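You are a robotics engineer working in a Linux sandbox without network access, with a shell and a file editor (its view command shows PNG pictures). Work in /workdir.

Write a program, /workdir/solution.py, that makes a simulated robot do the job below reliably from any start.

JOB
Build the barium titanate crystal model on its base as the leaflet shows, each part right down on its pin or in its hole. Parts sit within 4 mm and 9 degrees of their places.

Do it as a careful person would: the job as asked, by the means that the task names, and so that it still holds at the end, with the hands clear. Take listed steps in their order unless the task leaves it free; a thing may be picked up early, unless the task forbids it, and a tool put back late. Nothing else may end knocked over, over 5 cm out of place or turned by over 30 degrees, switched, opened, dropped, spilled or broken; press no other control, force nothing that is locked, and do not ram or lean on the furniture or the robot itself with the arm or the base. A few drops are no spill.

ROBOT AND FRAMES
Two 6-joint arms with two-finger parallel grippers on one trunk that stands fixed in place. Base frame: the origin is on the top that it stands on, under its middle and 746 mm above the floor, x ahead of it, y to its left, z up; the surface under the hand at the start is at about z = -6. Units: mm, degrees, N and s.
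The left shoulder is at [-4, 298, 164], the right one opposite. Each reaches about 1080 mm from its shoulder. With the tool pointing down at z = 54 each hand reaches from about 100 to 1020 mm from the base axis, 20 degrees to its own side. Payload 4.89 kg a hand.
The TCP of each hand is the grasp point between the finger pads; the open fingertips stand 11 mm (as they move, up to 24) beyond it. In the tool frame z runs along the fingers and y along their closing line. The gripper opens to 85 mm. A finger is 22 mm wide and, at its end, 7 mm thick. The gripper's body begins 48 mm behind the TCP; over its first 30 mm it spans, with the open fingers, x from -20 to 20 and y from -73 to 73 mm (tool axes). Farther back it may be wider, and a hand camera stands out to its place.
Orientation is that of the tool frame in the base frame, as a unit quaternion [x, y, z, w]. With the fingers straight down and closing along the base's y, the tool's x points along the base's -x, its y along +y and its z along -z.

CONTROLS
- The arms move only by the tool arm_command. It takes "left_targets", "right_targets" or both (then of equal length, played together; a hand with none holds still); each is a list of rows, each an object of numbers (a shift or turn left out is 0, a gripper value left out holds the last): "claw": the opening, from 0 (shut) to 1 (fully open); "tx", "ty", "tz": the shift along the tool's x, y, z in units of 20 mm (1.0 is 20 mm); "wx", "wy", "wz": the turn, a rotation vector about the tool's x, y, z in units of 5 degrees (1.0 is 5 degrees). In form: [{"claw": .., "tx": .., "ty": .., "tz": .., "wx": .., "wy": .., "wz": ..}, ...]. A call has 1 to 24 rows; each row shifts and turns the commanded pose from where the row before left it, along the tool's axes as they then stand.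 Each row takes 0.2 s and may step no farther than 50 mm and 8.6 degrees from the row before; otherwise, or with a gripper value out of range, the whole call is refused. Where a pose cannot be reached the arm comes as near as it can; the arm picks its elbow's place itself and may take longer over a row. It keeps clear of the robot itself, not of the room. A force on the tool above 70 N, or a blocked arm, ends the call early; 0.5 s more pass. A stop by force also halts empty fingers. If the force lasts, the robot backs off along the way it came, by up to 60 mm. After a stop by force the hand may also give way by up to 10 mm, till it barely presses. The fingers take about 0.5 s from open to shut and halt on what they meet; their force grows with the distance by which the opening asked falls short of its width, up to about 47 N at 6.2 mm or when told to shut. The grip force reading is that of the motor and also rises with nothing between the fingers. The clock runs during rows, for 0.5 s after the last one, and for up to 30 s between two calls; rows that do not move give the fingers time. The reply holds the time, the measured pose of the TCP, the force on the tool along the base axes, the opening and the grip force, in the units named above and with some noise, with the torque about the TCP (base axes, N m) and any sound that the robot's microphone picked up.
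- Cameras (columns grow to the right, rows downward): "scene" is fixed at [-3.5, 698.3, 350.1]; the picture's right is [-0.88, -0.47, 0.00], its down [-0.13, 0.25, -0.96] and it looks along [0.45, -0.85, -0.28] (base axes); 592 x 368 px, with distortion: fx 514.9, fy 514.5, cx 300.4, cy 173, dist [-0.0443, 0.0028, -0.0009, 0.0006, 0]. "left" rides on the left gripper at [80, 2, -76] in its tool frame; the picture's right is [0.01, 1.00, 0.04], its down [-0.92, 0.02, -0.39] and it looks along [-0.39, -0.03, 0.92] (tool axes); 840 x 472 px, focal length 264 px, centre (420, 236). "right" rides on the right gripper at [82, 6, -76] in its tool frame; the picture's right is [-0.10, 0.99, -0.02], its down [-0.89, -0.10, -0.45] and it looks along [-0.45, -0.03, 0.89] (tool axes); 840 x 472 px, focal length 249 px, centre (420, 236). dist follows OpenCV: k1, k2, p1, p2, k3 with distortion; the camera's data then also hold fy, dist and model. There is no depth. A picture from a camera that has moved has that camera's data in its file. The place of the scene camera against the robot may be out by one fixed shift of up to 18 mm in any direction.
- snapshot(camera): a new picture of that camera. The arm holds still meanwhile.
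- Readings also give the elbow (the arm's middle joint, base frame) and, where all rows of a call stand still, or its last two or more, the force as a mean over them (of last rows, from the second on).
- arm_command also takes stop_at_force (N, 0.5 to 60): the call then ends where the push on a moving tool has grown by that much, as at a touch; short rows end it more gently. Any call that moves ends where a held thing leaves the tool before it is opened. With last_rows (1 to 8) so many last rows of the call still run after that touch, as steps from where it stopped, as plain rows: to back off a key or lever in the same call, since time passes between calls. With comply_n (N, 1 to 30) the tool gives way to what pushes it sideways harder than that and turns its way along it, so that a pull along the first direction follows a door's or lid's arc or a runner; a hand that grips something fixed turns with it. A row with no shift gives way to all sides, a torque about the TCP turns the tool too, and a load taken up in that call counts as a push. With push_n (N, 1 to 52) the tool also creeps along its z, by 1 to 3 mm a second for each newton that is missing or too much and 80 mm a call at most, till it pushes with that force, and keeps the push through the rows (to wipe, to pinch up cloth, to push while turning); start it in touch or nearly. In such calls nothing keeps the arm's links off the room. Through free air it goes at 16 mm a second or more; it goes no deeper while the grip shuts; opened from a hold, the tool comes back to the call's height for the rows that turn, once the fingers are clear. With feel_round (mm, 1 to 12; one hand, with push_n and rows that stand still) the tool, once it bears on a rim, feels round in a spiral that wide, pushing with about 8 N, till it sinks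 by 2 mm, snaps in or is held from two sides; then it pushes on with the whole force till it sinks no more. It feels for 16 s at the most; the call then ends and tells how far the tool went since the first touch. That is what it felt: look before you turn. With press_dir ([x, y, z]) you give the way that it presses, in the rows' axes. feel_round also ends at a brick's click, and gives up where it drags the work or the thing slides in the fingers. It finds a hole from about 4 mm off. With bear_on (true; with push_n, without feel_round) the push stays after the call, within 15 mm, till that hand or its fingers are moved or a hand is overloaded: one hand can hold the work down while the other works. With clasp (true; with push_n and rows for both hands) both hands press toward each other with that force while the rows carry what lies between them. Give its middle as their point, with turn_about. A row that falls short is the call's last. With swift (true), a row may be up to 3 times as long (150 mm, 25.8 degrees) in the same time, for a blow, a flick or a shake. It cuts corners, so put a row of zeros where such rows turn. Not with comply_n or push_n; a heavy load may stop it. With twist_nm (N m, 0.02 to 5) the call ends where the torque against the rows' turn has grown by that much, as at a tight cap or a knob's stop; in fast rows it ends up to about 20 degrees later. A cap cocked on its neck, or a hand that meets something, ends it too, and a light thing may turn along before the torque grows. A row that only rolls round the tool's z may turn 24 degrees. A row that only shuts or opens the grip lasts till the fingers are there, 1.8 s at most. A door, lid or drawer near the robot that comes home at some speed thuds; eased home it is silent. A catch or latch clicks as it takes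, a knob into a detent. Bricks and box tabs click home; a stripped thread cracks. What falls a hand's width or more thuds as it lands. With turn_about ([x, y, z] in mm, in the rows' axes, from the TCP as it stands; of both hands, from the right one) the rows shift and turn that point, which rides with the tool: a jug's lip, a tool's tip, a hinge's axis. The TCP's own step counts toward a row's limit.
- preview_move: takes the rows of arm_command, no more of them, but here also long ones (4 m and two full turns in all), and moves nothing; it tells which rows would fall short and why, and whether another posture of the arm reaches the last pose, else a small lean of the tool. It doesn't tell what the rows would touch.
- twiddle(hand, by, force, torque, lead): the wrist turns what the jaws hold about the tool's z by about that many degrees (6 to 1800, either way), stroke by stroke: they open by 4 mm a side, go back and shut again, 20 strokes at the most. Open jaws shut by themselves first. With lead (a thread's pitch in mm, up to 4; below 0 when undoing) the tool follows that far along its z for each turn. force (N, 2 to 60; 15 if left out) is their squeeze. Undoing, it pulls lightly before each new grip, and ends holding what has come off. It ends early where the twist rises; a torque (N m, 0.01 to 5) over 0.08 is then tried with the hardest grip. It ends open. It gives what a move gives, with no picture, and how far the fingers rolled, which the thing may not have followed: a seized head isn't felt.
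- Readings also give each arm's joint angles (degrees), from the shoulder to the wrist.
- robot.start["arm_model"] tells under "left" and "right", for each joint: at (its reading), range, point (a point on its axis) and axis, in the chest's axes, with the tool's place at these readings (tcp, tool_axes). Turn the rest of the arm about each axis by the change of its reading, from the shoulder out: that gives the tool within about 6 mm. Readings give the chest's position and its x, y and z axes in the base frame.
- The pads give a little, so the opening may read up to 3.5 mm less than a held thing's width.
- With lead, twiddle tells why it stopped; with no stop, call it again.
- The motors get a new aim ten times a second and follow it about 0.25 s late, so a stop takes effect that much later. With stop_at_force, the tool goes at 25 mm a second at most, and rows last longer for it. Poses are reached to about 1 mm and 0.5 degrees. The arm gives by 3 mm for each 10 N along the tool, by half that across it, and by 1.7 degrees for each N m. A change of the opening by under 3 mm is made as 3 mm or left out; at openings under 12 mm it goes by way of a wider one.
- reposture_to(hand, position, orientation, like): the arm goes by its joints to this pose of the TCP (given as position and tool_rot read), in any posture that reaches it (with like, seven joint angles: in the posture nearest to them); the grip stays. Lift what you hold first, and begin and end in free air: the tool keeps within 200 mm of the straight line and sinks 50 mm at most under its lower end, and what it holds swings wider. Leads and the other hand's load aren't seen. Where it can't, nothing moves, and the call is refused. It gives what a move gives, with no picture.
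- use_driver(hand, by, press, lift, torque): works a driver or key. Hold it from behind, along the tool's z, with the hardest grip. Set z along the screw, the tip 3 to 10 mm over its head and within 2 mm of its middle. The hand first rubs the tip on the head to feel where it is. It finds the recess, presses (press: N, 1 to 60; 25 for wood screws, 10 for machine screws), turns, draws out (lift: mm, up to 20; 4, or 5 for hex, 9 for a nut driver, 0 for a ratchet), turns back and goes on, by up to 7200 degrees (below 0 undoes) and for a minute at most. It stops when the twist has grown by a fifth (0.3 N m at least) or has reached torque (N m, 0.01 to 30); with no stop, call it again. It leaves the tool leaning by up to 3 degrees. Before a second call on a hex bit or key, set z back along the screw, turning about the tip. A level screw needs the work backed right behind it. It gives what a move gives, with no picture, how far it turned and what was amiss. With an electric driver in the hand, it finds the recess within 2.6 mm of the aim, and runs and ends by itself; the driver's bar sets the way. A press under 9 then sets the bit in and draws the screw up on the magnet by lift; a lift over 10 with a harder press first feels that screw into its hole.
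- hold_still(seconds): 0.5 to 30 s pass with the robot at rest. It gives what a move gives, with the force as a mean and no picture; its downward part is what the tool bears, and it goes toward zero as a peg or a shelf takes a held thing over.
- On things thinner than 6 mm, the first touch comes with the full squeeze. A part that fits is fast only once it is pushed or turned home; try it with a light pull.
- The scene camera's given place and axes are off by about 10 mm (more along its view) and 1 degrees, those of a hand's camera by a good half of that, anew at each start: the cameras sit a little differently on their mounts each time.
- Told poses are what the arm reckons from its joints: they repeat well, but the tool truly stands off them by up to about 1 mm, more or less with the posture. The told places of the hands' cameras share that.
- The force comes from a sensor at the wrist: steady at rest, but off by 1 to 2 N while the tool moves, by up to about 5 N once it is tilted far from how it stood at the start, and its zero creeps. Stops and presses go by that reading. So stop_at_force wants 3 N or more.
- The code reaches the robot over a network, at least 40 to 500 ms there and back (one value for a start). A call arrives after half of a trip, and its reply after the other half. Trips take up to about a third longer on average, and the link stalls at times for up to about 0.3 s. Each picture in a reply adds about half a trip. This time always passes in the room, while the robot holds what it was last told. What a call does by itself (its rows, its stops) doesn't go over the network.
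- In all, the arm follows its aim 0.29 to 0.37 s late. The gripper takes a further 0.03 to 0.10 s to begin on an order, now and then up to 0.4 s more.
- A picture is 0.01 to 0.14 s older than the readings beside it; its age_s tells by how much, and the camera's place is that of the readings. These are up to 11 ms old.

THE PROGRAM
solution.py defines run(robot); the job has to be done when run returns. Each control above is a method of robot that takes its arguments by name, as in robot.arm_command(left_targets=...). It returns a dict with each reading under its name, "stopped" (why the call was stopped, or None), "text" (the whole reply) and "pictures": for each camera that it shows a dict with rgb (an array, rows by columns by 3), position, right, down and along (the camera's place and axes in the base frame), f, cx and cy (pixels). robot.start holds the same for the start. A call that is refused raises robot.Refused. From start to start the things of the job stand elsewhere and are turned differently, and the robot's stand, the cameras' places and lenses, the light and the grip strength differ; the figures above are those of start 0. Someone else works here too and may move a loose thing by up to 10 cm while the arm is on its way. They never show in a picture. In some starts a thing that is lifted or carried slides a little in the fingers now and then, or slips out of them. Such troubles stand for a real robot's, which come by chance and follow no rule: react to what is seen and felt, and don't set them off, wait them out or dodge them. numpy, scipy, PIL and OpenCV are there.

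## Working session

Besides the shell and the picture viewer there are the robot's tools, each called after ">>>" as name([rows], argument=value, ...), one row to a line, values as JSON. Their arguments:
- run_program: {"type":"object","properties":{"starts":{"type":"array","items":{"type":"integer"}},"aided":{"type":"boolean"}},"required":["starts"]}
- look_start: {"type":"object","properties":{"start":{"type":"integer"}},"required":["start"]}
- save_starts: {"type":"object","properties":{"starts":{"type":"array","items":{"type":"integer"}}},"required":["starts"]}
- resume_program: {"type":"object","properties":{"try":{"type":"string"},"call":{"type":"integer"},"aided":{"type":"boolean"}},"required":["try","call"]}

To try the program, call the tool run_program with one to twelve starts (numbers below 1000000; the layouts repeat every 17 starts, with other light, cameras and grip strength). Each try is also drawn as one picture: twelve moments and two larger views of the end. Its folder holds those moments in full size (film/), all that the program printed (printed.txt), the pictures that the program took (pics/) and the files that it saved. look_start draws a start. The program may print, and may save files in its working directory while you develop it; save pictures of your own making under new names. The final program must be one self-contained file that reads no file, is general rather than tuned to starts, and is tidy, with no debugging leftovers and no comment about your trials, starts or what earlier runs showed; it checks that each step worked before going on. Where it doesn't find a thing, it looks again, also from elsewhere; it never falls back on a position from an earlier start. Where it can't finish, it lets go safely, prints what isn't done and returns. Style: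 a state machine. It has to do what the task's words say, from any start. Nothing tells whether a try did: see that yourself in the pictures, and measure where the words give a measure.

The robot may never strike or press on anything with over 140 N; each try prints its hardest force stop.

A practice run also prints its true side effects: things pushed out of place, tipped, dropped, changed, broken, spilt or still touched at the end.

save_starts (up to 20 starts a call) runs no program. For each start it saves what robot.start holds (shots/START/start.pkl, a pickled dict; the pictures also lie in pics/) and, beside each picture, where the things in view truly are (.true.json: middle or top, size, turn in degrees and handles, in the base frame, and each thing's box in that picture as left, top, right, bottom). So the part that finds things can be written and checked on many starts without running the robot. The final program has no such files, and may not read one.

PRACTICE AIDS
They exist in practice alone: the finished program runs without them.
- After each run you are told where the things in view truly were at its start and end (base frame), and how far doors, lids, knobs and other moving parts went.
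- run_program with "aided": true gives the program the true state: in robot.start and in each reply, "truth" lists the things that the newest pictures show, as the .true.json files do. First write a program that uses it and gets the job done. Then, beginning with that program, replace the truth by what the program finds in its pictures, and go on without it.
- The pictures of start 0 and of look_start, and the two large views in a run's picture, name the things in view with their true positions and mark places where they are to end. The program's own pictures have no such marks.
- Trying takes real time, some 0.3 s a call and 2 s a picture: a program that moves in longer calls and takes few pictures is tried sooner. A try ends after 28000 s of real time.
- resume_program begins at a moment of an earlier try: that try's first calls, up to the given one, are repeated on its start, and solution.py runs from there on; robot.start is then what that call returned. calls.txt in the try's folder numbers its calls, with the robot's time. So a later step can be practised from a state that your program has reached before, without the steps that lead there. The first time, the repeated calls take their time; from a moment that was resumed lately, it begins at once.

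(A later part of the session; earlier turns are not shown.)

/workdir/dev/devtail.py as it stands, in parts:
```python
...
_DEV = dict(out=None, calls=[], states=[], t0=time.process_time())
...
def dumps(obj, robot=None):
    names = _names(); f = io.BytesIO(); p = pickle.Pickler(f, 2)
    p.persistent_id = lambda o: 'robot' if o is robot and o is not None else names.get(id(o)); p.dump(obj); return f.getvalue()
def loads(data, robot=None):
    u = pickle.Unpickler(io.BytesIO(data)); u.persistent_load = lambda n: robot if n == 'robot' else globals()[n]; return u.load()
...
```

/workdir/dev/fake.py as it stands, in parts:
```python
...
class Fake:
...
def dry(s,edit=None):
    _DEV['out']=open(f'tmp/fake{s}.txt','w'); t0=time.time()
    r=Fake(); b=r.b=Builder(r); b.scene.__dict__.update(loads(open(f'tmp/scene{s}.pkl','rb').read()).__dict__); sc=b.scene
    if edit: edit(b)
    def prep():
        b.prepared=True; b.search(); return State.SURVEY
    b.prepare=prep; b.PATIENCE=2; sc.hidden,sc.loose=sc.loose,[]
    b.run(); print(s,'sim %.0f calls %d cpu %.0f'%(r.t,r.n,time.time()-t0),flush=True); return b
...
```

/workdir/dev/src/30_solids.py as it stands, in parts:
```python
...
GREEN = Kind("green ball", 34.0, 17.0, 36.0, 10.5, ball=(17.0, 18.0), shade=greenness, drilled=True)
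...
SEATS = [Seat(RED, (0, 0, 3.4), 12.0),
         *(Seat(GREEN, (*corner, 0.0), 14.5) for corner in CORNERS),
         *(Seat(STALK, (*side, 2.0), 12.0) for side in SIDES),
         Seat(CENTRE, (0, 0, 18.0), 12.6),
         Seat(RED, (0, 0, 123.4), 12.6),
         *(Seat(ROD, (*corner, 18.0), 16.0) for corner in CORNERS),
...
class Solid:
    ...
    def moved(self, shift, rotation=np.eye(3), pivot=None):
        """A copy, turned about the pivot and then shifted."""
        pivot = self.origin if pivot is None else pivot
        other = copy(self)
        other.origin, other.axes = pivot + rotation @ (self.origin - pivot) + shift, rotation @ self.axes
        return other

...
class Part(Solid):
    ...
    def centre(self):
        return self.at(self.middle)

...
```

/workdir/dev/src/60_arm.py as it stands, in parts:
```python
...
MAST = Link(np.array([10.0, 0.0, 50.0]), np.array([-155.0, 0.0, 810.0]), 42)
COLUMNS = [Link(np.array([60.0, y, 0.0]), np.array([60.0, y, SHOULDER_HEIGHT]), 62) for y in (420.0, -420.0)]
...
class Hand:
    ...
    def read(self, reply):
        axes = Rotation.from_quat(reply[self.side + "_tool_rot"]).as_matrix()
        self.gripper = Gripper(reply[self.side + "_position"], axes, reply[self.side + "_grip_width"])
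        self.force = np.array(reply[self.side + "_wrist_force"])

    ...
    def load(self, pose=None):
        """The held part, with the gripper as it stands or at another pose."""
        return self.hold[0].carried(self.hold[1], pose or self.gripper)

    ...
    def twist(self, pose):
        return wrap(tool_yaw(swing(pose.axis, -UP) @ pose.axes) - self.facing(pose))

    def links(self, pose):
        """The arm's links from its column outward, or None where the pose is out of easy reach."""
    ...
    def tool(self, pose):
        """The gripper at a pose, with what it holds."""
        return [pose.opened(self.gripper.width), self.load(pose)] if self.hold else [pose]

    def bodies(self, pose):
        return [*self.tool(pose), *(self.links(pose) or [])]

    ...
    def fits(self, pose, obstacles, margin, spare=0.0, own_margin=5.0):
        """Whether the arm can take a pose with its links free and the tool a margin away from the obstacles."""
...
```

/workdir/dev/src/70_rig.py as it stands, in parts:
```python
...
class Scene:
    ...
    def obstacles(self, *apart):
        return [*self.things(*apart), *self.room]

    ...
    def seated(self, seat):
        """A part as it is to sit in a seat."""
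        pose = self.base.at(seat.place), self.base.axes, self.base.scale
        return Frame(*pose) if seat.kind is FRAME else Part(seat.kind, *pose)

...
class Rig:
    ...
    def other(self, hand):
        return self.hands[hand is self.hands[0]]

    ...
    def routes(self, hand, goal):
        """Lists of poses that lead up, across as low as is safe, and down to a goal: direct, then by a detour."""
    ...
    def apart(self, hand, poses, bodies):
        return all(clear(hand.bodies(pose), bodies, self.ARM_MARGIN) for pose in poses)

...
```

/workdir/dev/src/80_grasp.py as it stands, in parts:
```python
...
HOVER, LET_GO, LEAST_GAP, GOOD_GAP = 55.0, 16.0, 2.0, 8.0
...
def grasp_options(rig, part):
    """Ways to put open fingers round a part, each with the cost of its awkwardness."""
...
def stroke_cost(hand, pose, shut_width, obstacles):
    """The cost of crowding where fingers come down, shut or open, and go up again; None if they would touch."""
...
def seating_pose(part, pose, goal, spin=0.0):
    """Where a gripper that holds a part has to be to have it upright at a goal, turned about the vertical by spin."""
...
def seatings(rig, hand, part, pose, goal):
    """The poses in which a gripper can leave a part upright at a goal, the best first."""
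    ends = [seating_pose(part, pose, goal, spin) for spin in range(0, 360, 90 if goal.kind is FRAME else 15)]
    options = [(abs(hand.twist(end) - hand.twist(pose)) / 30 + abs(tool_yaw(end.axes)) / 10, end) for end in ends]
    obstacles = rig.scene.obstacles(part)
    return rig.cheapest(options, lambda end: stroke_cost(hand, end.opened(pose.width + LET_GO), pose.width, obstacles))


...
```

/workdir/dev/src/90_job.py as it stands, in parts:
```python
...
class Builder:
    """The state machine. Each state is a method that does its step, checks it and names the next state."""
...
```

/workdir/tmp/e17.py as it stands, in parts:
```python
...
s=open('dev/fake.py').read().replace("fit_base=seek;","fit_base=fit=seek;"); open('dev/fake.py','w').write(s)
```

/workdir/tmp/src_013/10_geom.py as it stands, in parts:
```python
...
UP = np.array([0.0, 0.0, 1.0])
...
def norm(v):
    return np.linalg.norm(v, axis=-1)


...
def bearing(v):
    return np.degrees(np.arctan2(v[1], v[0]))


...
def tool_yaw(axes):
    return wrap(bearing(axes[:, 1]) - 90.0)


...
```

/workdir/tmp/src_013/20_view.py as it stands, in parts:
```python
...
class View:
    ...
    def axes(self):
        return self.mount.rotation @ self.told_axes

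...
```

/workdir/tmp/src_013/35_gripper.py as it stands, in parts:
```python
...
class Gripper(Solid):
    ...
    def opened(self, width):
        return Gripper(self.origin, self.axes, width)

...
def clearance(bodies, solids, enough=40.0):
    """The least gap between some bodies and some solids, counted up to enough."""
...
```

```bash
cd /workdir && cat dev/src/10_geom.py dev/src/20_view.py dev/src/40_fit.py
```

```text
import heapq
from collections import Counter, namedtuple
from copy import copy
from dataclasses import dataclass, replace
from enum import Enum, auto
from functools import lru_cache
from itertools import chain, islice, product

import cv2
import numpy as np
from scipy.ndimage import gaussian_filter1d
from scipy.optimize import least_squares
from scipy.spatial.transform import Rotation

UP = np.array([0.0, 0.0, 1.0])


# ---------------------------------------------------------------- geometry

def norm(v):
    return np.linalg.norm(v, axis=-1)


def unit(v):
    v = np.asarray(v, float)
    return v / np.maximum(norm(v)[..., None], 1e-9)


def turn(rotvec):
    """Rotation matrix of a rotation vector in degrees."""
    return Rotation.from_rotvec(rotvec, degrees=True).as_matrix()


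def rotvec_of(matrix):
    return Rotation.from_matrix(matrix).as_rotvec(degrees=True)


def heading(degrees):
    a = np.radians(degrees)
    return np.stack([np.cos(a), np.sin(a), np.zeros_like(a)], -1)


def bearing(v):
    return np.degrees(np.arctan2(v[1], v[0]))


def wrap(degrees, period=360.0):
    return (degrees + period / 2) % period - period / 2


def angle_between(a, b):
    return np.degrees(np.arctan2(norm(np.cross(a, b)), np.dot(a, b)))


def swing(a, b):
    """The least rotation that takes direction a to direction b."""
    return turn(unit(np.cross(a, b)) * angle_between(a, b))


def across(axis):
    """Two unit vectors square to an axis and to each other."""
    first = unit(np.cross(axis, [0.28, 0.94, 0.19]))
    return first, np.cross(axis, first)


def tool_axes(yaw, pitch=0.0):
    """Tool pointing down; at yaw 0 its camera is on the robot's side, and pitch raises the camera."""
    return turn([0, 0, yaw]) @ np.diag([-1.0, 1.0, -1.0]) @ turn([0, pitch, 0])


def tool_yaw(axes):
    return wrap(bearing(axes[:, 1]) - 90.0)


def upright(axis):
    """Axes whose z is the given direction."""
    return np.stack([*across(axis), axis], 1)


def directions(bearings, elevations):
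    """Unit vectors for every pair of a bearing and an elevation."""
    rise = np.radians(np.atleast_1d(elevations))[:, None, None]
    return (np.cos(rise) * heading(np.atleast_1d(bearings)) + np.sin(rise) * UP).reshape(-1, 3)


def summits(image, spacing, least):
    """Row and column of each local maximum above some height, the highest first."""
    image = image.astype(np.float32)
    places = np.argwhere((image == cv2.dilate(image, np.ones((spacing, spacing), np.uint8))) & (image > least))
    return places[np.argsort(-image[tuple(places.T)])]


def peak(scores, margin=1):
    """Sub-sample place and height of the greatest value in each row."""
    i = scores[:, margin:-margin].argmax(1) + margin
    rows = np.arange(len(i))
    before, top, after = scores[rows, i - 1], scores[rows, i], scores[rows, i + 1]
    return i + np.clip((before - after) / np.minimum(2 * (before - 2 * top + after), -1e-9), -1, 1), top


# ---------------------------------------------------------------- pictures

def brightness(rgb):
    return rgb @ np.array([0.299, 0.587, 0.114], np.float32)


def whiteness(rgb):
    return rgb.min(-1)


def greenness(rgb):
    return (rgb[..., 1] - np.maximum(rgb[..., 0], rgb[..., 2])) / (rgb[..., 1] + 12)


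def redness(rgb):
    return (rgb[..., 0] - np.maximum(rgb[..., 1], rgb[..., 2])) / (rgb[..., 0] + 12)


def blueness(rgb):
    return (rgb[..., 2] - np.maximum(rgb[..., 0], 0.75 * rgb[..., 1])) / (rgb[..., 2] + 12)


def warmth(rgb):
    return (rgb[..., 0] - rgb[..., 2]) / (rgb[..., 0] + 12)


def steeliness(rgb):
    return np.clip((0.2 - np.maximum(warmth(rgb), 3 * (rgb[..., 1] - rgb[..., ::2].mean(-1)) / (rgb[..., 1] + 12)))
                   / 0.1, 0, 1)


def woodiness(rgb):
    return np.clip(np.minimum(warmth(rgb) - 0.04, 0.5 - redness(rgb)) / 0.1, 0, 1)


def unhidden(eye, points, solids):
    """Which points have none of the solids between them and an eye."""
    seen, ranges, rays = np.ones(len(points), bool), norm(eye - points), unit(eye - points)
    steps = np.r_[0.7:10:0.7, 10:330:2.5]
    for solid in solids:
        centre, radius = solid.bounds()
        along = ((centre - points) * rays).sum(1)
        near = np.flatnonzero(seen & (norm(centre - points) ** 2 - along ** 2 < radius ** 2) & (along > -radius))
        if len(near):
            ray, step = np.nonzero((abs(steps - along[near, None]) < radius) & (steps < ranges[near, None] - 50))
            blocked = solid.distance(points[near[ray]] + steps[step, None] * rays[near[ray]]) < -0.25
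            seen[near[ray[blocked]]] = False
    return seen


class Mount:
    """How a hand camera really sits against its told place, and the gains that undo its colour cast."""

    def __init__(self):
        self.set(np.zeros(6))
        self.gains = np.ones(3, np.float32)

    def set(self, error):
        self.error = np.array(error, float)
        self.shift, self.rotation = self.error[:3], turn(self.error[3:])


class View:
    """One picture of a hand camera with its corrected place, and the robot's bodies as they then stood."""

    def __init__(self, picture, mount, bodies=()):
        self.raw = np.asarray(picture["rgb"], np.float32)
        self.told_axes = np.array([picture["right"], picture["down"], picture["along"]], float)
        self.told_eye = np.array(picture["position"], float)
        self.focal = picture["f"]
        self.middle = np.array([picture["cx"], picture["cy"]]) - 0.5
        self.size = np.array(self.raw.shape[1::-1])
        self.mount = mount
        self.bodies = list(bodies)
        self.offset = np.zeros(3)
        self.balance()

    def balance(self):
        self.rgb = self.raw * self.mount.gains
        smooth = cv2.GaussianBlur(np.log(self.rgb + 25), (0, 0), 0.8)
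        self.slopes = [cv2.Sobel(smooth, cv2.CV_32F, *order, scale=0.125) for order in ((1, 0), (0, 1))]

    @property
    def eye(self):
        return self.told_eye + self.mount.shift @ self.told_axes + self.offset

    @property
    def axes(self):
        return self.mount.rotation @ self.told_axes

    def project(self, points):
        local = (points - self.eye) @ self.axes.T
        return local[..., :2] / np.maximum(local[..., 2:], 1e-3) * self.focal + self.middle

    def inside(self, pixels, margin=4):
        return ((pixels > margin) & (pixels < self.size - 1 - margin)).all(-1)

    def sample(self, pixels, image=None):
        image = self.rgb if image is None else image
        flat = np.clip(pixels, -9, 9999).astype(np.float32).reshape(-1, 2)
        grid = np.pad(flat, ((0, 1024 - len(flat) % 1024), (0, 0))).reshape(-1, 1024, 2)
        values = cv2.remap(image, grid, None, cv2.INTER_LINEAR, borderMode=cv2.BORDER_REPLICATE)
        return values.reshape(-1, *image.shape[2:])[:len(flat)].reshape(pixels.shape[:-1] + image.shape[2:])

    def colours(self, points):
        return self.sample(self.project(points))

    def sees(self, points, solids):
        """Which points lie in the picture with neither the solids nor the robot before them."""
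        seen = self.inside(self.project(points))
        seen[seen] = unhidden(self.eye, points[seen], [*solids, *self.bodies])
        return seen

    def normals(self, points, tangents, outward):
        """Pixels of points on an outline, and the outline's outward normals in the picture."""
        pixels = self.project(points)
        normals = unit(self.project(points + 0.1 * tangents) - pixels)[..., ::-1] * [1, -1]
        side = ((self.project(points + 0.1 * outward) - pixels) * normals).sum(-1)
        return pixels, normals * np.where(side < 0, -1, 1)[..., None]

    def edginess(self, pixels, normals):
        """From -1 to 1: how much the picture changes across an outline rather than along it."""
        du, dv = (self.sample(pixels, slope) for slope in self.slopes)
        nu, nv = normals[..., :1].astype(np.float32), normals[..., 1:].astype(np.float32)
        return np.tanh((norm(du * nu + dv * nv) - 2 * norm(dv * nu - du * nv)) / 0.06) * self.inside(pixels, 1)

    def edges(self, pixels, normals, reach, shade=None):
        """The edge within reach along each normal, where shade falls or, with no shade, any colour changes.

        Gives the offsets in pixels and weights from 0 to 1."""
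        offsets = np.arange(-reach - 3, reach + 3.01, 0.25)
        aside = np.arange(-1, 2)[:, None] * (normals[:, ::-1] * [1, -1])[:, None, None]
        rgb = self.sample(pixels[:, None, None] + offsets[:, None, None] * normals[:, None, None] + aside).mean(2)
        if shade is None:
            fall = norm(gaussian_filter1d(rgb, 3, axis=1, order=1)) / 6
        else:
            fall = -gaussian_filter1d(shade(rgb), 3, axis=1, order=1) / (2.5 if shade is brightness else 0.008)
        place, steepness = peak(fall, 12)
        offset = offsets[0] + 0.25 * place
        return offset, np.clip(1.25 * steepness - 0.25, 0, 1) * (abs(offset) < reach - 0.2)


# ---------------------------------------------------------------- fitting things to pictures

Fit = namedtuple("Fit", "thing support count")
SURE = 0.47  # the support from which a thing counts as seen


def measure_outlines(thing, view, solids, reach, sharp):
    """The visible outline points of a thing with their normals, the offsets of the edges found, and weights."""
    found = []
    for line in thing.outlines(view.eye):
        seen = view.sees(line.points, [thing, *solids])
        if seen.any():
            pixels, normals = view.normals(*(values[seen] for values in line[:3]))
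            shade = None if sharp and line.shade is not brightness else line.shade
            found.append((line.points[seen], normals, *view.edges(pixels, normals, reach, shade)))
    return [np.concatenate(values) for values in zip(*found)]


def fit(thing, views, solids, doubt, pivot=None, axes=np.eye(3), reaches=(6, 3, 2), motion=np.zeros(6)):
    """Move a thing until its outlines lie on the edges in the views, in each of which it may look a little swollen.

    doubt: how far it may be off, in mm along the given axes and in degrees about them at the pivot.
    The support is the share of its visible outline that was found."""
    pivot = thing.origin if pivot is None else pivot
    stiffness = 1 / np.maximum(np.r_[doubt, [thing.swell] * len(views)], 1e-3) ** 2
    fitted, support = thing.moved(axes @ motion[:3], turn(axes @ motion[3:]), pivot), 0.0
    for reach in reaches:
        rows = []
        for view, by_swell in zip(views, np.eye(len(views))):
            found = measure_outlines(fitted, view, solids, reach, sharp=reach < 3)
            if found:
                points, normals, offsets, weights = found
                pixels = view.project(points)
                by_shift = np.stack([((view.project(points + 0.01 * axis) - pixels) * normals).sum(1) / 0.01
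                                     for axis in axes.T], 1)
                by_turn = np.radians(np.cross((points - pivot) @ axes - motion[:3], by_shift))
                rows.append(np.c_[by_shift, by_turn, np.tile(by_swell, (len(points), 1)), offsets, weights])
        if not rows:
            return Fit(thing, 0.0, 0)
        rows = np.concatenate(rows)
        slopes, offsets, weights, step = rows[:, :-2], rows[:, -2], rows[:, -1], np.zeros(len(stiffness))
        for width in reach * np.array([1, 0.6, 0.4, 0.25, 0.2, 0.2]):
            trust = weights / (1 + ((offsets - slopes @ step) / width) ** 2)
            step = np.linalg.solve((slopes.T * trust) @ slopes + np.diag(stiffness),
                                   (slopes.T * trust) @ offsets - stiffness * np.pad(motion, (0, len(views))))
        motion = motion + step[:6]
        fitted = thing.moved(axes @ motion[:3], turn(axes @ motion[3:]), pivot)
        if reach <= 3:
            support = max(support, np.mean((abs(offsets - slopes @ step) < 0.9) & (weights > 0.05)))
    return Fit(fitted, support, len(offsets))


def seek(thing, views, solids, doubt, pivot=None, axes=np.eye(3)):
    """Like fit, but first tries many poses within the doubt, so that thin outlines take the right edges."""
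    pivot = thing.origin if pivot is None else pivot
    visible = []
    for view in views:
        line = joined(thing.outlines(view.eye))
        seen = view.sees(line.points, [thing, *solids])
        visible.append((view, line.points[seen] - pivot, view.normals(*(values[seen] for values in line[:3]))[1]))
    random, best, spread = np.random.default_rng(0), np.zeros((1, 6)), np.array(doubt, float)
    for _ in range(4):
        motions = np.r_[best, best[random.integers(len(best), size=250)] + spread * random.normal(size=(250, 6))]
        shifts, rotations = motions[:, :3] @ axes.T, turn(motions[:, 3:] @ axes.T)
        scores = sum(view.edginess(view.project(pivot + shifts[:, None] + arms @ rotations.transpose(0, 2, 1)),
                                   normals).clip(0).sum(1) for view, arms, normals in visible)
        scores = scores - 0.5 * ((motions / np.maximum(doubt, 1e-3)) ** 2).sum(1)
        best, spread = motions[np.argsort(-scores)[:6]], spread / 2
    return fit(thing, views, solids, doubt, pivot, axes, (3, 2, 2), best[0])


def match_flat(views, centre, extent, step, yaws, shade, templates):
    """The best place for one of some flat templates near a centre: score, place, yaw and the template's index."""
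    along, aside = (np.arange(-half, half + step / 2, step) for half in np.broadcast_to(extent, 2))
    best = (-np.inf,)
    for yaw in yaws:
        grid = centre + along[:, None, None] * heading(yaw) + aside[:, None] * heading(yaw + 90)
        total, count = 0, 0
        for view in views:
            pixels = view.project(grid)
            seen = view.inside(pixels, 0)
            total, count = total + shade(view.sample(pixels)) * seen, count + seen
        image = (total / np.maximum(count, 1)).astype(np.float32)
        image[::2, ::2] += 0.05 * image.max()  # a faint pattern, so that blank areas match nothing
        for index, template in enumerate(templates):
            scores = cv2.matchTemplate(image, template.astype(np.float32), cv2.TM_CCOEFF_NORMED)
            i, j = np.unravel_index(scores.argmax(), scores.shape)
            if scores[i, j] > best[0]:
                best = (scores[i, j], grid[i + template.shape[0] // 2, j + template.shape[1] // 2], yaw, index)
    return best


def flat_grid(half, step):
    """Distances from the middle along both axes for the cells of a template."""
    ticks = [abs(np.arange(-int(h / step), int(h / step) + 1)) * step for h in half]
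    return np.stack(np.meshgrid(*ticks, indexing="ij"), -1)


def find_base(views, centre, extent, scales):
    """The base, roughly, by its white plate, dark square and sockets."""
    step, templates = 2.5, []
    for scale in scales:
        cells = flat_grid((HALF_BASE, HALF_BASE), step / scale)
        out, along = cells.max(-1), cells.min(-1)
        white = (out < HALF_PLATE) & (abs(out - HALF_CELL) > 2) & (np.hypot(out - HALF_CELL, along) > 9)
        templates.append(cv2.GaussianBlur(white.astype(np.float32), (0, 0), 0.8))
    score, place, yaw, index = match_flat(views, centre, extent, step, np.arange(-45, 45, 3.0),
                                          whiteness, templates)
    return Base(place, turn([0, 0, yaw]), scales[index]), score


def fit_base(base, view, solids, doubt=(5, 5, 2, 0, 0, 2)):
    """The base as one view shows it, searching ever more widely round its supposed pose."""
    for reaches in ((5, 3, 2), (14, 8, 4, 3, 2)):
        found = fit(base, [view], solids, doubt, reaches=reaches)
        if found.support > 0.75:
            return found
    rough, _ = find_base([view], base.origin, 220, base.scale * np.array([0.93, 1.0, 1.07]))
    spin = wrap(bearing(rough.axes[:, 0]) - bearing(base.axes[:, 0]), 90)
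    again = fit(base.moved(rough.origin - base.origin, turn(spin * UP)), [view], solids, doubt, reaches=reaches)
    return max(found, again, key=lambda each: each.support)


def calibrate(base, views):
    """Solve for a camera's mount together with the base's pose and scale. Gives the base as a Fit."""
    mount, found = views[0].mount, []
    for view in views:
        rough = fit_base(base, view, [], doubt=(20, 20, 20, 1, 1, 5))
        if rough.support > 0.6:
            points, normals, offsets, weights = measure_outlines(rough.thing, view, [], 2, sharp=True)
            found.append((view, rough.thing.local(points), normals, weights,
                          view.project(points) + offsets[:, None] * normals))
    if len(found) < 4:
        return Fit(base, 0.0, len(found))

    def posed(x):
        mount.set(x[5:])
        return Base(x[:3], turn([0, 0, x[3]]), x[4] / 100)

    def misfit(x):
        trial = posed(x)
        return np.concatenate([((view.project(trial.at(local)) - pixels) * normals).sum(1) * weights
                               for view, local, normals, weights, pixels in found])

    x = np.r_[base.origin, bearing(base.axes[:, 0]), 100 * base.scale, mount.error]
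    for width in (5.0, 0.3):
        x = least_squares(misfit, x, loss="soft_l1", f_scale=width).x
    return Fit(posed(x), np.mean(abs(misfit(x)) < 0.7), len(found))


def plate_gains(base, views):
    """Colour gains that make the base's white plate neutral."""
    spots = base.at([[x, y, 0] for x in (-76, -35, 25, 76) for y in (-76, -35, 25, 76)])
    rgb = np.concatenate([view.sample(view.project(spots), view.raw)[view.sees(spots, [])] for view in views])
    rgb = rgb[rgb.max(1) <= max(245, np.percentile(rgb.max(1), 20))]
    return np.median(rgb.mean(1, keepdims=True) / np.maximum(rgb, 1), 0).astype(np.float32)
```

```bash
cd /workdir && tail -n 12 tmp/fake3.txt | cut -c1-220; wc -l tmp/fake3.txt; ls -la tmp/fake3.txt tmp/fake5.txt tmp/fake15.txt; grep -c preview tmp/fake3.txt; ps aux | grep fake | head
```

```text
[0] left 10 t 541.00 [336.46 424.79 259.13] err [-0.    0.    0.31] [ 0. -0. -0.] F [0 0 0] w 85.00 None 
[0] [310.41 366.76   3.41] 4 [('BallTray', -6), ('RodTray', 179)] lacking [] tilted
[0] == APPROACH 19 
[0] left 14 t 544.60 [310.41 366.76 169.  ] err [-0.    0.    0.21] [-0.  0. -0.] F [0 0 0] w 49.89 None 
[0] sighted green ball [0. 0. 0.] 1.00 999 0.00 [ 0.  0. -1.] 49.89
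[0] left 4 t 546.20 [310.41 366.76  86.91] err [-0.    0.    0.15] [-0.  0. -0.] F [0 0 0] w 49.89 None 
[0] sighted green ball [0. 0. 0.] 1.00 999 0.00 [ 0. -0. -1.] 49.89
[0] == GRASP 19 
[0] left 12 t 549.40 [310.41 366.76  31.91] err [-0.    0.    0.11] [-0.  0. -0.] F [0 0 0] w 49.89 None 
[0] left 2 t 550.60 [310.41 366.76  31.94] err [-0.    0.    0.07] [-0.  0. -0.] F [0 0 0] w 33.89 None 
[0] left 5 t 552.40 [310.41 366.76  59.96] err [-0.    0.    0.05] [-0.  0. -0.] F [0 0 0] w 33.89 None 
[0] == CARRY 19 
567 tmp/fake3.txt
-rw-r--r-- 1 agent agent 36464 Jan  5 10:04 tmp/fake15.txt
-rw-r--r-- 1 agent agent 35132 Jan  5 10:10 tmp/fake3.txt
-rw-r--r-- 1 agent agent 35822 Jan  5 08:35 tmp/fake5.txt
0
agent     6639  0.0  0.0   4320  2608 ?        S    10:11   0:00 grep fake
```

```bash
cd /workdir && grep -n -E '!!|lacking' tmp/fake3.txt | cut -c1-200 | head -20
```

```text
7:[0] [343.79 303.78   3.41] 4 [('BallTray', -6), ('RodTray', 179)] lacking ['stalked red ball', 'corner rod', 'square frame'] tilted
13:[0] [ 332.09 -260.29    3.41] 4 [('BallTray', -6), ('RodTray', 179)] lacking [] tilted
557:[0] [310.41 366.76   3.41] 4 [('BallTray', -6), ('RodTray', 179)] lacking [] tilted
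```

```bash
cd /workdir && cat dev/src/30_solids.py dev/src/35_gripper.py
```

```text
# ---------------------------------------------------------------- the kit

# The kit's measures in mm at scale 1; its scale is measured on the base.
HALF_CELL, HALF_PLATE, HALF_BASE, BASE_HEIGHT = 60.0, 92.0, 100.0, 21.0
TRAY_HEIGHT, BORE, CHAMFER, CHAMFER_DEPTH = 10.0, 3.2, 4.2, 1.6


@dataclass(frozen=True)
class Kind:
    """A kind of part. Heights run along its axis from its lowest point."""
    name: str
    length: float
    grip_height: float
    grip_width: float
    bite: float             # how far the fingertips reach past the grip
    shafts: tuple = ()      # (from, to, radius)
    ball: tuple = None      # (height, radius)
    shade: object = None    # the measure of the ball's colour
    flank: float = None     # where its bare shaft is gripped when it lies
    drilled: bool = False
    reversible: bool = True


GREEN = Kind("green ball", 34.0, 17.0, 36.0, 10.5, ball=(17.0, 18.0), shade=greenness, drilled=True)
RED = Kind("drilled red ball", 27.2, 13.6, 30.0, 8.5, ball=(13.6, 15.0), shade=redness, drilled=True)
STALK = Kind("stalked red ball", 90.0, 75.0, 30.0, 14.0, ((0, 12, 2.9), (12, 14, 6.5), (14, 61, 5)),
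             ball=(75.0, 15.0), shade=redness, reversible=False)
CENTRE = Kind("blue centre ball", 118.0, 104.4, 13.0, 22.0,
              ((0, 12.6, 2.9), (12.6, 14.6, 6.5), (14.6, 103.4, 5), (103.4, 105.4, 6.5), (105.4, 118, 2.9)),
              ball=(59.0, 12.0), shade=blueness, flank=86.0)
ROD = Kind("corner rod", 113.0, 96.0, 13.0, 22.0,
           ((0, 16, 2.9), (16, 18, 6.5), (18, 95, 5), (95, 97, 6.5), (97, 113, 2.9)), flank=76.0)
FRAME = Kind("square frame", 5.0, 2.5, 5.0, 9.0)

# The leaflet's steps in their order: the part, its lowest point on the base, and how far it slides to get there.
Seat = namedtuple("Seat", "kind place entry")
CORNERS = [(x, y) for x in (HALF_CELL, -HALF_CELL) for y in (HALF_CELL, -HALF_CELL)]
SIDES = [(HALF_CELL, 0), (0, HALF_CELL), (0, -HALF_CELL), (-HALF_CELL, 0)]
SEATS = [Seat(RED, (0, 0, 3.4), 12.0),
         *(Seat(GREEN, (*corner, 0.0), 14.5) for corner in CORNERS),
         *(Seat(STALK, (*side, 2.0), 12.0) for side in SIDES),
         Seat(CENTRE, (0, 0, 18.0), 12.6),
         Seat(RED, (0, 0, 123.4), 12.6),
         *(Seat(ROD, (*corner, 18.0), 16.0) for corner in CORNERS),
         Seat(FRAME, (0, 0, 115.0), 16.0),
         *(Seat(GREEN, (*corner, 120.0), 11.0) for corner in CORNERS)]

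Outline = namedtuple("Outline", "points tangents outward shade")


def box_distance(offsets, half):
    beyond = abs(offsets) - half
    return norm(np.maximum(beyond, 0)) + np.minimum(beyond.max(-1), 0)


def cylinder_distance(radial, height, low, high, radius):
    return box_distance(np.stack([radial, height - (low + high) / 2], -1), [radius, (high - low) / 2])


def circle(centre, axis, radius, count, shade=None, inward=False):
    first, second = across(axis)
    angles = np.linspace(0, 2 * np.pi, count, endpoint=False)[:, None]
    outward = np.cos(angles) * first + np.sin(angles) * second
    return Outline(centre + radius * outward, np.cross(axis, outward), -outward if inward else outward, shade)


def straight(start, tangent, lengths, outward, shade=None):
    points = start + np.asarray(lengths)[:, None] * tangent
    return Outline(points, np.broadcast_to(tangent, points.shape), np.broadcast_to(outward, points.shape), shade)


def joined(outlines):
    return Outline(*(np.concatenate([line[i] for line in outlines]) for i in range(3)), outlines[0].shade)


class Solid:
    """A rigid thing with a pose. Subclasses give its signed distance in its own axes and its outlines."""
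    middle, radius = np.zeros(3), 1e4
    swell = 0.0  # pixels by which shading and blur may move its whole outline in or out

    def __init__(self, origin, axes, scale=1.0):
        self.origin, self.axes, self.scale = np.array(origin, float), np.array(axes, float), scale

    @property
    def axis(self):
        return self.axes[:, 2]

    def at(self, local):
        return self.origin + self.scale * np.asarray(local, float) @ self.axes.T

    def local(self, points):
        return (points - self.origin) @ self.axes / self.scale

    def bounds(self):
        return self.at(self.middle), self.radius * self.scale

    def distance(self, points):
        return self.own_distance(self.local(points)) * self.scale

    def moved(self, shift, rotation=np.eye(3), pivot=None):
        """A copy, turned about the pivot and then shifted."""
        pivot = self.origin if pivot is None else pivot
        other = copy(self)
        other.origin, other.axes = pivot + rotation @ (self.origin - pivot) + shift, rotation @ self.axes
        return other

    def carried(self, old, new):
        """A copy that has gone along with something from its old pose to its new one."""
        return self.moved(new.origin - old.origin, new.axes @ old.axes.T, old.origin)

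    def sides(self):
        """Outward direction and tangent of each of the four sides."""
        x, y = self.axes[:, 0], self.axes[:, 1]
        return (x, y), (y, -x), (-x, -y), (-y, x)


class Box(Solid):
    def __init__(self, origin, axes, half):
        super().__init__(origin, axes)
        self.half = np.array(half, float)
        self.radius = norm(self.half)

    def own_distance(self, local):
        return box_distance(local, self.half)


class Base(Solid):
    """The model's base; its origin is the middle of the white plate."""
    HALF, radius = np.full(2, HALF_BASE), 145.0

    @property
    def table(self):
        return self.origin[2] - BASE_HEIGHT * self.scale

    def own_distance(self, local):
        folded, height = abs(local[..., :2]), local[..., 2]
        pins = np.minimum(norm(folded), norm(folded - HALF_CELL))
        sockets = np.minimum(norm(folded - [HALF_CELL, 0]), norm(folded - [0, HALF_CELL]))
        board = box_distance(local + UP * BASE_HEIGHT / 2, [HALF_BASE, HALF_BASE, BASE_HEIGHT / 2])
        return np.minimum.reduce([board, cylinder_distance(pins, height, 0, 15, 3),
                                  cylinder_distance(sockets, height, 0, 14, 8)])

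    def outlines(self, eye):
        lines = []
        for out, along in self.sides():
            for offset, lengths, dark_side in ((HALF_CELL - 2, np.r_[-50:-13:6, 14:51:6], out),
                                               (HALF_CELL + 2, np.r_[-50:-13:6, 14:51:6], -out),
                                               (HALF_PLATE, np.r_[-84:85:8], out)):
                lines.append(straight(self.origin + self.scale * offset * out, along, self.scale * lengths,
                                      dark_side, brightness))
        return [joined(lines)]


class Part(Solid):
    """A ball or rod of the kit, round about its z axis."""

    def __init__(self, kind, origin, axes, scale):
        super().__init__(origin, axes, scale)
        self.kind, self.swell = kind, 0.5 * kind.drilled
        self.middle, self.radius = UP * kind.length / 2, kind.length / 2 + 3

    def level(self, height):
        return self.at(UP * height)

    @property
    def centre(self):
        return self.at(self.middle)

    @property
    def tilt(self):
        return angle_between(self.axis, UP)

    @property
    def stands(self):
        return self.tilt < 10

    def feet(self):
        """The points that go onto pins or into holes."""
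        return self.origin[None]

    def reversed(self):
        return self.moved(0, turn(180 * self.axes[:, 0]), self.centre)

    def own_distance(self, local):
        radial, height = norm(local[..., :2]), local[..., 2]
        distances = [cylinder_distance(radial, height, *shaft) for shaft in self.kind.shafts]
        if self.kind.ball:
            ball = np.hypot(radial, height - self.kind.ball[0]) - self.kind.ball[1]
            distances.append(np.maximum(ball, 6 - radial) if self.kind.drilled else ball)
        return np.minimum.reduce(distances)

    def cloud(self):
        """Spheres that fill the part: centres and radii."""
        beads = [(h, radius) for low, high, radius in self.kind.shafts for h in np.arange(low + 1, high, 5)]
        heights, radii = np.array(beads + ([self.kind.ball] if self.kind.ball else [])).T
        return self.at(heights[:, None] * UP), radii * self.scale

    def bore(self, eye):
        """The outline of the dark bore, as far as the chamfer's rim lets it show."""
        end = self.axis * np.sign((eye - self.centre) @ self.axis)
        mouth = self.centre + self.kind.length / 2 * self.scale * end
        rim = circle(CHAMFER_DEPTH * ((eye - mouth) / ((eye - mouth) @ end) - end), end, BORE, 16, brightness, True)
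        shown = unit(rim.points) * np.minimum(norm(rim.points), CHAMFER)[:, None]
        return rim._replace(points=mouth + self.scale * shown)

    def outlines(self, eye):
        kind, scale, lines = self.kind, self.scale, []
        if kind.ball:
            centre, radius = self.level(kind.ball[0]), kind.ball[1] * scale
            sine, toward = radius / norm(eye - centre), unit(eye - centre)
            rim = circle(centre + radius * sine * toward, toward, radius * np.sqrt(1 - sine ** 2), 48, kind.shade)
            whole = abs((rim.points - centre) @ self.axis) < 0.9 * radius
            lines.append(Outline(*(values[whole] for values in rim[:3]), rim.shade))
            if kind.drilled and abs(toward @ self.axis) > 0.6:
                lines.append(self.bore(eye))
        side, metal = unit(np.cross(self.axis, eye - self.origin)), []
        for low, high, radius in kind.shafts:
            if high - low < 3:
                for height, sign in ((low, -1), (high, 1)):
                    rim = circle(self.level(height), self.axis, radius * scale, 20)
                    rays = eye - rim.points
                    outer = (rays * rim.outward).sum(1) * sign * (rays @ self.axis) < 0
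                    metal.append(Outline(*(values[outer] for values in rim[:3]), None))
            else:
                lengths = scale * np.arange(low + 1.5, high - 1, 2.5 if radius > 4 else 1.5)
                metal += [straight(self.origin + radius * scale * out, self.axis, lengths, out) for out in (side, -side)]
        return lines + ([joined(metal)] if metal else [])


class Frame(Part):
    """The square frame; its origin is the middle of its underside."""
    HALF_BAR, RING, HOLE = 2.5, 8.0, 4.5

    def __init__(self, origin, axes, scale):
        super().__init__(FRAME, origin, axes, scale)
        self.radius = 96.0

    def own_distance(self, local):
        folded = abs(local[..., :2])
        from_ring = norm(folded - HALF_CELL)
        flat = np.minimum(abs(box_distance(folded, HALF_CELL)) - self.HALF_BAR, from_ring - self.RING)
        beyond = np.stack([np.maximum(flat, self.HOLE - from_ring),
                           abs(local[..., 2] - FRAME.length / 2) - FRAME.length / 2], -1)
        return norm(np.maximum(beyond, 0)) + np.minimum(beyond.max(-1), 0)

    def feet(self):
        return np.array([self.origin + HALF_CELL * self.scale * (out + along) for out, along in self.sides()])

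    def cloud(self):
        lengths = np.arange(-HALF_CELL, HALF_CELL, 6)
        points = [self.centre + self.scale * (HALF_CELL * out + lengths[:, None] * along) for out, along in self.sides()]
        return np.concatenate(points), np.tile(np.where(lengths == -HALF_CELL, self.RING, 3.5), 4)

    def outlines(self, eye):
        lines, scale = [], self.scale
        for (out, along), ring in zip(self.sides(), self.feet()):
            for sign in (1, -1):
                start = self.origin + scale * (HALF_CELL + sign * self.HALF_BAR) * out
                lines.append(straight(start, along, scale * np.r_[-49:50:4.9], sign * out))
            lines.append(circle(ring, self.axis, self.RING * scale, 20))
        flat = joined(lines)
        from_above = (eye - self.origin) @ self.axis > 0
        upper = (((eye - flat.points) * flat.outward).sum(1) < 0) == from_above
        points = flat.points + upper[:, None] * FRAME.length * scale * self.axis
        free = self.distance(flat.points + flat.outward + self.axis) > 0.5
        return [Outline(points[free], flat.tangents[free], flat.outward[free], None)]


class Tray(Solid):
    """A wooden tray; its origin is the middle of its top. Posts are (x, y, radius, height) on it."""
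    HALF = np.array([114.1, 139.0])
    radius, posts, battens = 185.0, (), ()

    def own_distance(self, local):
        distances = [box_distance(local + UP * TRAY_HEIGHT / 2, [*self.HALF, TRAY_HEIGHT / 2])]
        distances += [box_distance(local - [0, y, 6.5], [75, 4, 6.5]) for y in self.battens]
        distances += [cylinder_distance(norm(local[..., :2] - [x, y]), local[..., 2], 0, height, radius)
                      for x, y, radius, height in self.posts]
        return np.minimum.reduce(distances)

    def outlines(self, eye):
        lines = []
        for i, (out, along) in enumerate(self.sides()):
            start = self.origin + self.scale * self.HALF[i % 2] * out
            if (eye - start) @ out > 0:
                start = start - UP * TRAY_HEIGHT * self.scale
            lines.append(straight(start, along, self.scale * self.HALF[1 - i % 2] * np.r_[-0.9:0.91:0.1], out, warmth))
        return [joined(lines)]


class BallTray(Tray):
    posts = (*((x, y, 2.5, 11) for x in (-78, -6) for y in (-105, -35, 35, 105)),
             (72, -85, 2.5, 11), (72, 85, 2.5, 11), (72, 0, 9, 14))


class RodTray(Tray):
    posts = tuple((x, y, 9, height) for x in (-90, -30, 30, 90) for y, height in ((45, 17), (110, 14)))
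    battens = (-97, -27)


# ---------------------------------------------------------------- the robot's shape

MAX_WIDTH, TOOL_LENGTH = 85.0, 242.0
SHOULDER_HEIGHT, UPPER_ARM, FOREARM, WRIST_ASIDE = 164.2, 425.0, 392.0, 134.0
CAMERA_PLACE = np.array([80.0, 0.0, -76.0])


def fingertip(width):
    """How far the fingertips stand beyond the TCP; they swing on links as they close."""
    return np.sqrt(57.5 ** 2 - (width / 2 - 5.7) ** 2) - 33.0


@lru_cache(maxsize=None)
def gripper_shape(width):
    """Boxes (low and high corners) of the gripper's +y half, and spheres that cover its whole surface."""
    gap, tip = width / 2, fingertip(width)
    pieces = (((-11, gap, tip - 38), (11, gap + 7.5, tip), 3.7, 0),
              ((-8, gap + 7, tip - 40), (8, gap + 14, tip - 5), 4.5, 0),
              ((-19.5, gap + 1, tip - 56), (19.5, gap + 15, tip - 38), 7, 1),
              ((-14, gap + 10, tip - 62), (14, gap + 33, tip - 42), 8, 2),
              ((-20, 7, -60), (20, gap / 2 + 52, min(tip - 54, -44)), 12, 4),
              ((-20, 0, -100), (20, 73, -48), 14, 5),
              ((-38, 0, -200), (38, 40, -75), 16, 4),
              ((-58, 0, -180), (-28, 19, -83), 10, 3),
              ((38, 0, -118), (108, 26, -60), 14, 6))
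    points, radii = [], []
    for low, high, spacing, radius in pieces:
        ticks = [np.linspace(a, b, int(np.ceil((b - a) / spacing)) + 1) for a, b in zip(low, high)]
        grid = np.stack(np.meshgrid(*ticks), -1).reshape(-1, 3)
        grid = grid[((grid == high) | ((grid == low) & (grid != 0))).any(1)]
        points += [grid, grid * [1, -1, 1]]
        radii.append(np.full(2 * len(grid), float(radius)))
    boxes = np.array([piece[:2] for piece in pieces], float)
    boxes[boxes[:, 0, 1] == 0, 0, 1] = -10
    return boxes, np.concatenate(points), np.concatenate(radii)


class Gripper(Solid):
    """A gripper with its camera; its origin is the TCP."""
    middle, radius = np.array([20.0, 0.0, -80.0]), 145.0

    def __init__(self, origin, axes, width):
        super().__init__(origin, axes)
        self.width = float(np.clip(width, 0, MAX_WIDTH))
        self.boxes, self.points, self.radii = gripper_shape(round(2 * self.width) / 2)

    @property
    def wrist(self):
        return self.origin - TOOL_LENGTH * self.axis

    def opened(self, width):
        return Gripper(self.origin, self.axes, width)

    def own_distance(self, local):
        folded = np.stack([local[..., 0], abs(local[..., 1]), local[..., 2]], -1)
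        return np.minimum.reduce([box_distance(folded - (low + high) / 2, (high - low) / 2) for low, high in self.boxes])

    def cloud(self):
        return self.at(self.points), self.radii


class Link:
    """A link of an arm, as a capsule."""

    def __init__(self, start, end, radius):
        self.start, self.end, self.radius = start, end, radius

    def bounds(self):
        return (self.start + self.end) / 2, norm(self.end - self.start) / 2 + self.radius

    def distance(self, points):
        span = self.end - self.start
        share = np.clip((points - self.start) @ span / (span @ span), 0, 1)
        return norm(points - self.start - share[..., None] * span) - self.radius

    def cloud(self):
        points = np.linspace(self.start, self.end, int(norm(self.end - self.start) / 20) + 2)
        return points, np.full(len(points), self.radius + 6.0)


def clearance(bodies, solids, enough=40.0):
    """The least gap between some bodies and some solids, counted up to enough."""
    clouds = [body.cloud() for body in bodies]
    points, radii = (np.concatenate(values) for values in zip(*clouds))
    least = enough
    for solid in solids:
        centre, radius = solid.bounds()
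        near = norm(points - centre) < radius + radii + max(least, 0)
        if near.any():
            least = min(least, (solid.distance(points[near]) - radii[near]).min())
    return least


def clear(bodies, solids, gap):
    return clearance(bodies, solids, gap + 1) > gap
```

```bash
cd /workdir && sed -n 525,557p tmp/fake3.txt | cut -c1-200
```

```text
[0] left 14 t 506.80 [324.92  81.68 152.57] err [-0.  -0.   2.6] [0. 0. 0.] F [0 0 0] w 33.89 None 
[0] depth0 [-0.  -0.  -0.4]
[0] base [0. 0. 0.] 1.00 999 [0. 0. 0.] 1.00 999
[0] load [0. 0. 0.] [0. 0. 0.] 1.00 999
[0] offset [-0.  -0.  -0.4] 0.00
[0] == RELEASE 18 
[0] left 2 t 508.00 [324.92  81.68 153.35] err [-0.   -0.    1.82] [0. 0. 0.] F [0 0 0] w 49.89 None 
[0] left 5 t 509.80 [324.92  81.68 208.9 ] err [-0.   -0.    1.28] [0. 0. 0.] F [0 0 0] w 49.89 None 
[0] base [0. 0. 0.] 1.00 999 [0. 0. 0.] 1.00 999
[0] shown green ball 1.00 999
[0] offset [ 0.  0. -0.] 0.00
[0] == APPROACH 19 
[0] left 9 t 512.40 [257.35 354.6  169.  ] err [-0.    0.    0.89] [-0. -0.  0.] F [0 0 0] w 49.89 None 
[0] sighted green ball [0. 0. 0.] 1.00 999 0.00 [-0.26  0.   -0.97] 49.89
[0] left 4 t 514.00 [257.35 354.6   86.5 ] err [-0.    0.    0.63] [-0. -0.  0.] F [0 0 0] w 49.89 None 
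[0] sighted green ball [0. 0. 0.] 1.00 999 0.00 [-0.26 -0.   -0.97] 49.89
[0] == GRASP 19 
[0] left 12 t 517.20 [257.35 354.6   31.5 ] err [-0.    0.    0.44] [-0.  0.  0.] F [0 0 0] w 49.89 None 
[0] left 2 t 518.40 [257.35 354.6   31.63] err [-0.    0.    0.31] [-0.  0.  0.] F [0 0 0] w 33.89 None 
[0] left 5 t 520.20 [257.35 354.6   59.72] err [-0.    0.    0.21] [-0. -0.  0.] F [0 0 0] w 33.89 None 
[0] == CARRY 19 
[0] == LAY_DOWN 19 
[0] left 14 t 523.80 [313.99 366.35  52.23] err [-0.    0.    0.15] [ 0. -0. -0.] F [0 0 0] w 33.89 None 
[0] left 9 t 526.40 [313.99 366.35  29.23] err [-0.    0.    2.61] [ 0. -0. -0.] F [0 0 0] w 33.89 None 
[0] depth0 [-0.    0.   -0.39]
[0] left 2 t 527.60 [313.99 366.35  30.01] err [-0.    0.    1.82] [ 0. -0. -0.] F [0 0 0] w 49.89 None 
[0] left 5 t 529.40 [313.99 366.35  85.56] err [-0.    0.    1.28] [ 0. -0. -0.] F [0 0 0] w 49.89 None 
[0] == SURVEY 19 
[0] left 6 t 531.40 [467.83 315.46 154.3 ] err [-0.   -0.    0.89] [ 0. -0.  0.] F [0 0 0] w 85.00 None 
[0] left 14 t 535.00 [284.36 205.74 153.87] err [ 0.   -0.    0.63] [-0.  0. -0.] F [0 0 0] w 85.00 None 
[0] left 12 t 538.20 [233.73 311.69 251.86] err [0.   0.   0.44] [ 0.  0. -0.] F [0 0 0] w 85.00 None 
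[0] left 10 t 541.00 [336.46 424.79 259.13] err [-0.    0.    0.31] [ 0. -0. -0.] F [0 0 0] w 85.00 None 
[0] [310.41 366.76   3.41] 4 [('BallTray', -6), ('RodTray', 179)] lacking [] tilted
```

```bash
cd /workdir && cat > dev/t21.py <<'E'
import sys; sys.argv=['x']
exec(open('dev/fake.py').read())
_DEV['out']=open('/dev/null','w')
r=Fake(); b=r.b=Builder(r); b.scene.__dict__.update(loads(open('tmp/scene3.pkl','rb').read()).__dict__); sc=b.scene
print(sc.base.origin, bearing(sc.base.axes[:,0]), sc.base.scale)
print([(p.kind.name,p.centre.round(),round(p.tilt)) for p in sc.loose])
print([(x.origin.round(),x.half.round()) for x in sc.room])
g=[p for p in sc.loose if p.kind is GREEN]
sc.loose=[min(g,key=lambda p:norm(p.centre[:2]-[255,354]))]
sc.placed={s:sc.seated(s) for s in SEATS[:19]}
part=sc.loose[0]; goal=sc.seated(SEATS[19]); print(goal.origin)
hand=b.rig.hands[0]
opt=sorted(grasp_options(b.rig,part),key=lambda o:o[0])[0][1]
pose=opt.pose.opened(opt.width)
for spin in range(0,360,15):
    end=seating_pose(part,pose,goal,spin).opened(pose.width+LET_GO)
    obs=sc.obstacles(part)
    ends=[end,end.moved(max(150-end.origin[2]/3,HOVER)*UP)]
    print(round(tool_yaw(end.axes)),[round(clearance([end,end.opened(pose.width)],obs),1)],[hand.fits(e,[],0,3) for e in ends], round(clearance([l for e in ends for l in hand.links(e)],obs),1), stroke_cost(hand,end,pose.width,obs), round(hand.twist(end)), [round(clearance(hand.links(e),[MAST,hand.other_column])) for e in ends])
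E
python dev/t21.py
```

```text
[371.01  19.37  13.77] -6.597294262140539 0.9414172288393692
[('green ball', array([261., 213.,  20.]), 1), ('green ball', array([254., 355.,  19.]), 2), ('green ball', array([276., 258.,  19.]), 0), ('green ball', array([330., 186.,  19.]), 2), ('green ball', array([281., 410.,  19.]), 2), ('green ball', array([323., 289.,  19.]), 2), ('green ball', array([331., 391.,  19.]), 1), ('green ball', array([342., 337.,  19.]), 2), ('drilled red ball', array([403., 238.,  16.]), 0), ('drilled red ball', array([424., 350.,  16.]), 1), ('blue centre ball', array([407., 311.,  59.]), 0), ('stalked red ball', array([ 283., -366.,   46.]), 1), ('stalked red ball', array([ 247., -362.,   48.]), 2), ('stalked red ball', array([ 360., -364.,   47.]), 0), ('stalked red ball', array([ 430., -354.,   45.]), 0), ('square frame', array([ 329., -203.,   18.]), 0), ('corner rod', array([ 408., -284.,   58.]), 0), ('corner rod', array([ 344., -328.,   58.]), 0), ('corner rod', array([ 277., -301.,   58.]), 0), ('corner rod', array([ 256., -283.,   58.]), 0)]
[(array([371.,  19., -56.]), array([2000., 2000.,   50.])), (array([635., 115., 177.]), array([221., 310.,  30.])), (array([898., 104.,  -6.]), array([ 200., 2000., 1500.])), (array([371., 856.,  -6.]), array([ 200., 2000.,  350.])), (array([ 384., -732.,   -6.]), array([ 200., 2000., 1500.]))]
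[308.4  -30.25 126.74]
0 [np.float64(6.0)] [True, True] 40.0 0.0 46 [40, 40]
15 [np.float64(5.9)] [True, True] 40.0 0.0 61 [40, 40]
30 [np.float64(5.9)] [True, True] 40.0 0.0 76 [40, 40]
45 [np.float64(4.8)] [True, True] 40.0 0.0 90 [40, 40]
60 [np.float64(4.5)] [True, True] 40.0 0.0 105 [40, 40]
75 [np.float64(4.7)] [True, True] 40.0 0.0 120 [40, 40]
90 [np.float64(4.7)] [True, True] 40.0 0.0 135 [40, 40]
105 [np.float64(4.9)] [True, True] 40.0 0.0 150 [40, 40]
120 [np.float64(5.1)] [False, False] 40.0 None 165 [40, 40]
135 [np.float64(4.8)] [False, False] 40.0 None -180 [40, 40]
150 [np.float64(4.5)] [False, False] 40.0 None -165 [40, 40]
165 [np.float64(4.7)] [True, True] 40.0 0.0 -150 [40, 40]
180 [np.float64(4.7)] [True, True] 40.0 0.0 -134 [40, 40]
-165 [np.float64(4.9)] [True, True] 40.0 0.0 -119 [40, 40]
-150 [np.float64(5.1)] [True, True] 40.0 0.0 -104 [40, 40]
-135 [np.float64(6.3)] [True, True] 40.0 0.0 -88 [40, 40]
-120 [np.float64(6.2)] [True, True] 40.0 0.0 -73 [40, 40]
-105 [np.float64(6.1)] [True, True] 40.0 0.0 -58 [40, 40]
-90 [np.float64(6.0)] [True, True] 40.0 0.0 -43 [40, 40]
-75 [np.float64(5.9)] [True, True] 40.0 0.0 -28 [40, 40]
-60 [np.float64(5.9)] [True, True] 40.0 0.0 -13 [40, 40]
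-45 [np.float64(6.3)] [True, True] 40.0 0.0 2 [40, 40]
-30 [np.float64(6.2)] [True, True] 40.0 0.0 17 [40, 40]
-15 [np.float64(6.1)] [True, True] 40.0 0.0 32 [40, 40]
```

```bash
cd /workdir && cat > dev/t21.py <<'E'
import sys; sys.argv=['x']
exec(open('dev/fake.py').read())
import os
old=Builder.carry
def carry(s):
    if len(s.scene.placed)==19:
        open('tmp/dbg.pkl','wb').write(dumps(s,s.robot)); os._exit(0)
    return old(s)
Builder.carry=carry
def ed(b): pass
_d=dry
def dumps2(b,r):
    p=b.__dict__.pop('prepare',None); return _dumps(b,r)
_dumps=dumps; dumps=dumps2
dry(3)
E
timeout 300 python dev/t21.py; cat > dev/t22.py <<'E'
import sys; sys.argv=['x']
exec(open('dev/fake.py').read())
_DEV['out']=open('/dev/null','w')
r=Fake(); b=r.b=loads(open('tmp/dbg.pkl','rb').read(),r); rig=b.rig; sc=b.scene; hand=b.hand; other=rig.other(hand)
print(hand.aim.origin,other.aim.origin,other.aim.axis,other.twist(other.aim))
for pose in islice(seatings(rig,hand,hand.load(),hand.gripper,sc.seated(b.seat)),3):
    t0=time.time(); rs=list(rig.routes(hand,pose.moved(31*UP)))
    print(pose.origin,tool_yaw(pose.axes),len(rs),[rig.apart(hand,x,other.bodies(other.aim)) for x in rs],time.time()-t0)
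l=hand.links(hand.aim)
for h in (0,25,50,80,110,150,200,270):
    p=hand.aim.moved(h*UP); l=hand.links(p)
    print(h, clearance(hand.tool(p),[*COLUMNS,*l[:4],MAST]), clearance(hand.tool(p),sc.obstacles()), clearance(l,[MAST,*sc.obstacles()]))
for h in (0,25,50,80,110,150,200,270):
    p=other.aim.moved(h*UP); l=other.links(p)
    print(h, l and (clearance(other.tool(p),[*COLUMNS,*l[:4],MAST]), clearance(other.tool(p),sc.obstacles()), clearance(l,[MAST,*sc.obstacles()]), clearance(other.bodies(p),hand.bodies(hand.aim))))
E
python dev/t22.py
```

```text
[257.35 354.6   59.79] [252.96 -35.82 114.66] [ 0.55  0.47 -0.69] -94.89138005118822
[311.99 -30.66 155.56] -0.01742155569758097 4 [False, False, False, False] 0.9517419338226318
[311.76 -31.58 155.56] -15.017421555697581 4 [False, False, False, False] 0.9261319637298584
[311.97 -29.72 155.56] 14.982578444302419 4 [False, False, False, False] 0.9072108268737793
0 15.554777358438187 21.928823025803325 40.0
25 13.692857476774776 40.0 40.0
50 19.444258763492414 40.0 40.0
80 34.45120777291625 40.0 40.0
110 40.0 40.0 40.0
150 40.0 40.0 40.0
200 40.0 40.0 40.0
270 40.0 40.0 40.0
0 (40.0, np.float64(21.89601613103084), 40.0, 40.0)
25 (40.0, np.float64(21.42897772622059), 40.0, 40.0)
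50 (40.0, np.float64(32.82645324282544), np.float64(27.371191840348843), 40.0)
80 (40.0, 40.0, np.float64(-8.779899228005121), 40.0)
110 (40.0, 40.0, np.float64(-37.34681842669332), 40.0)
150 (40.0, 40.0, np.float64(-65.14704452579662), 40.0)
200 (40.0, 40.0, np.float64(-87.10853222953418), 40.0)
270 (40.0, 40.0, np.float64(-101.60332903074826), 40.0)
```

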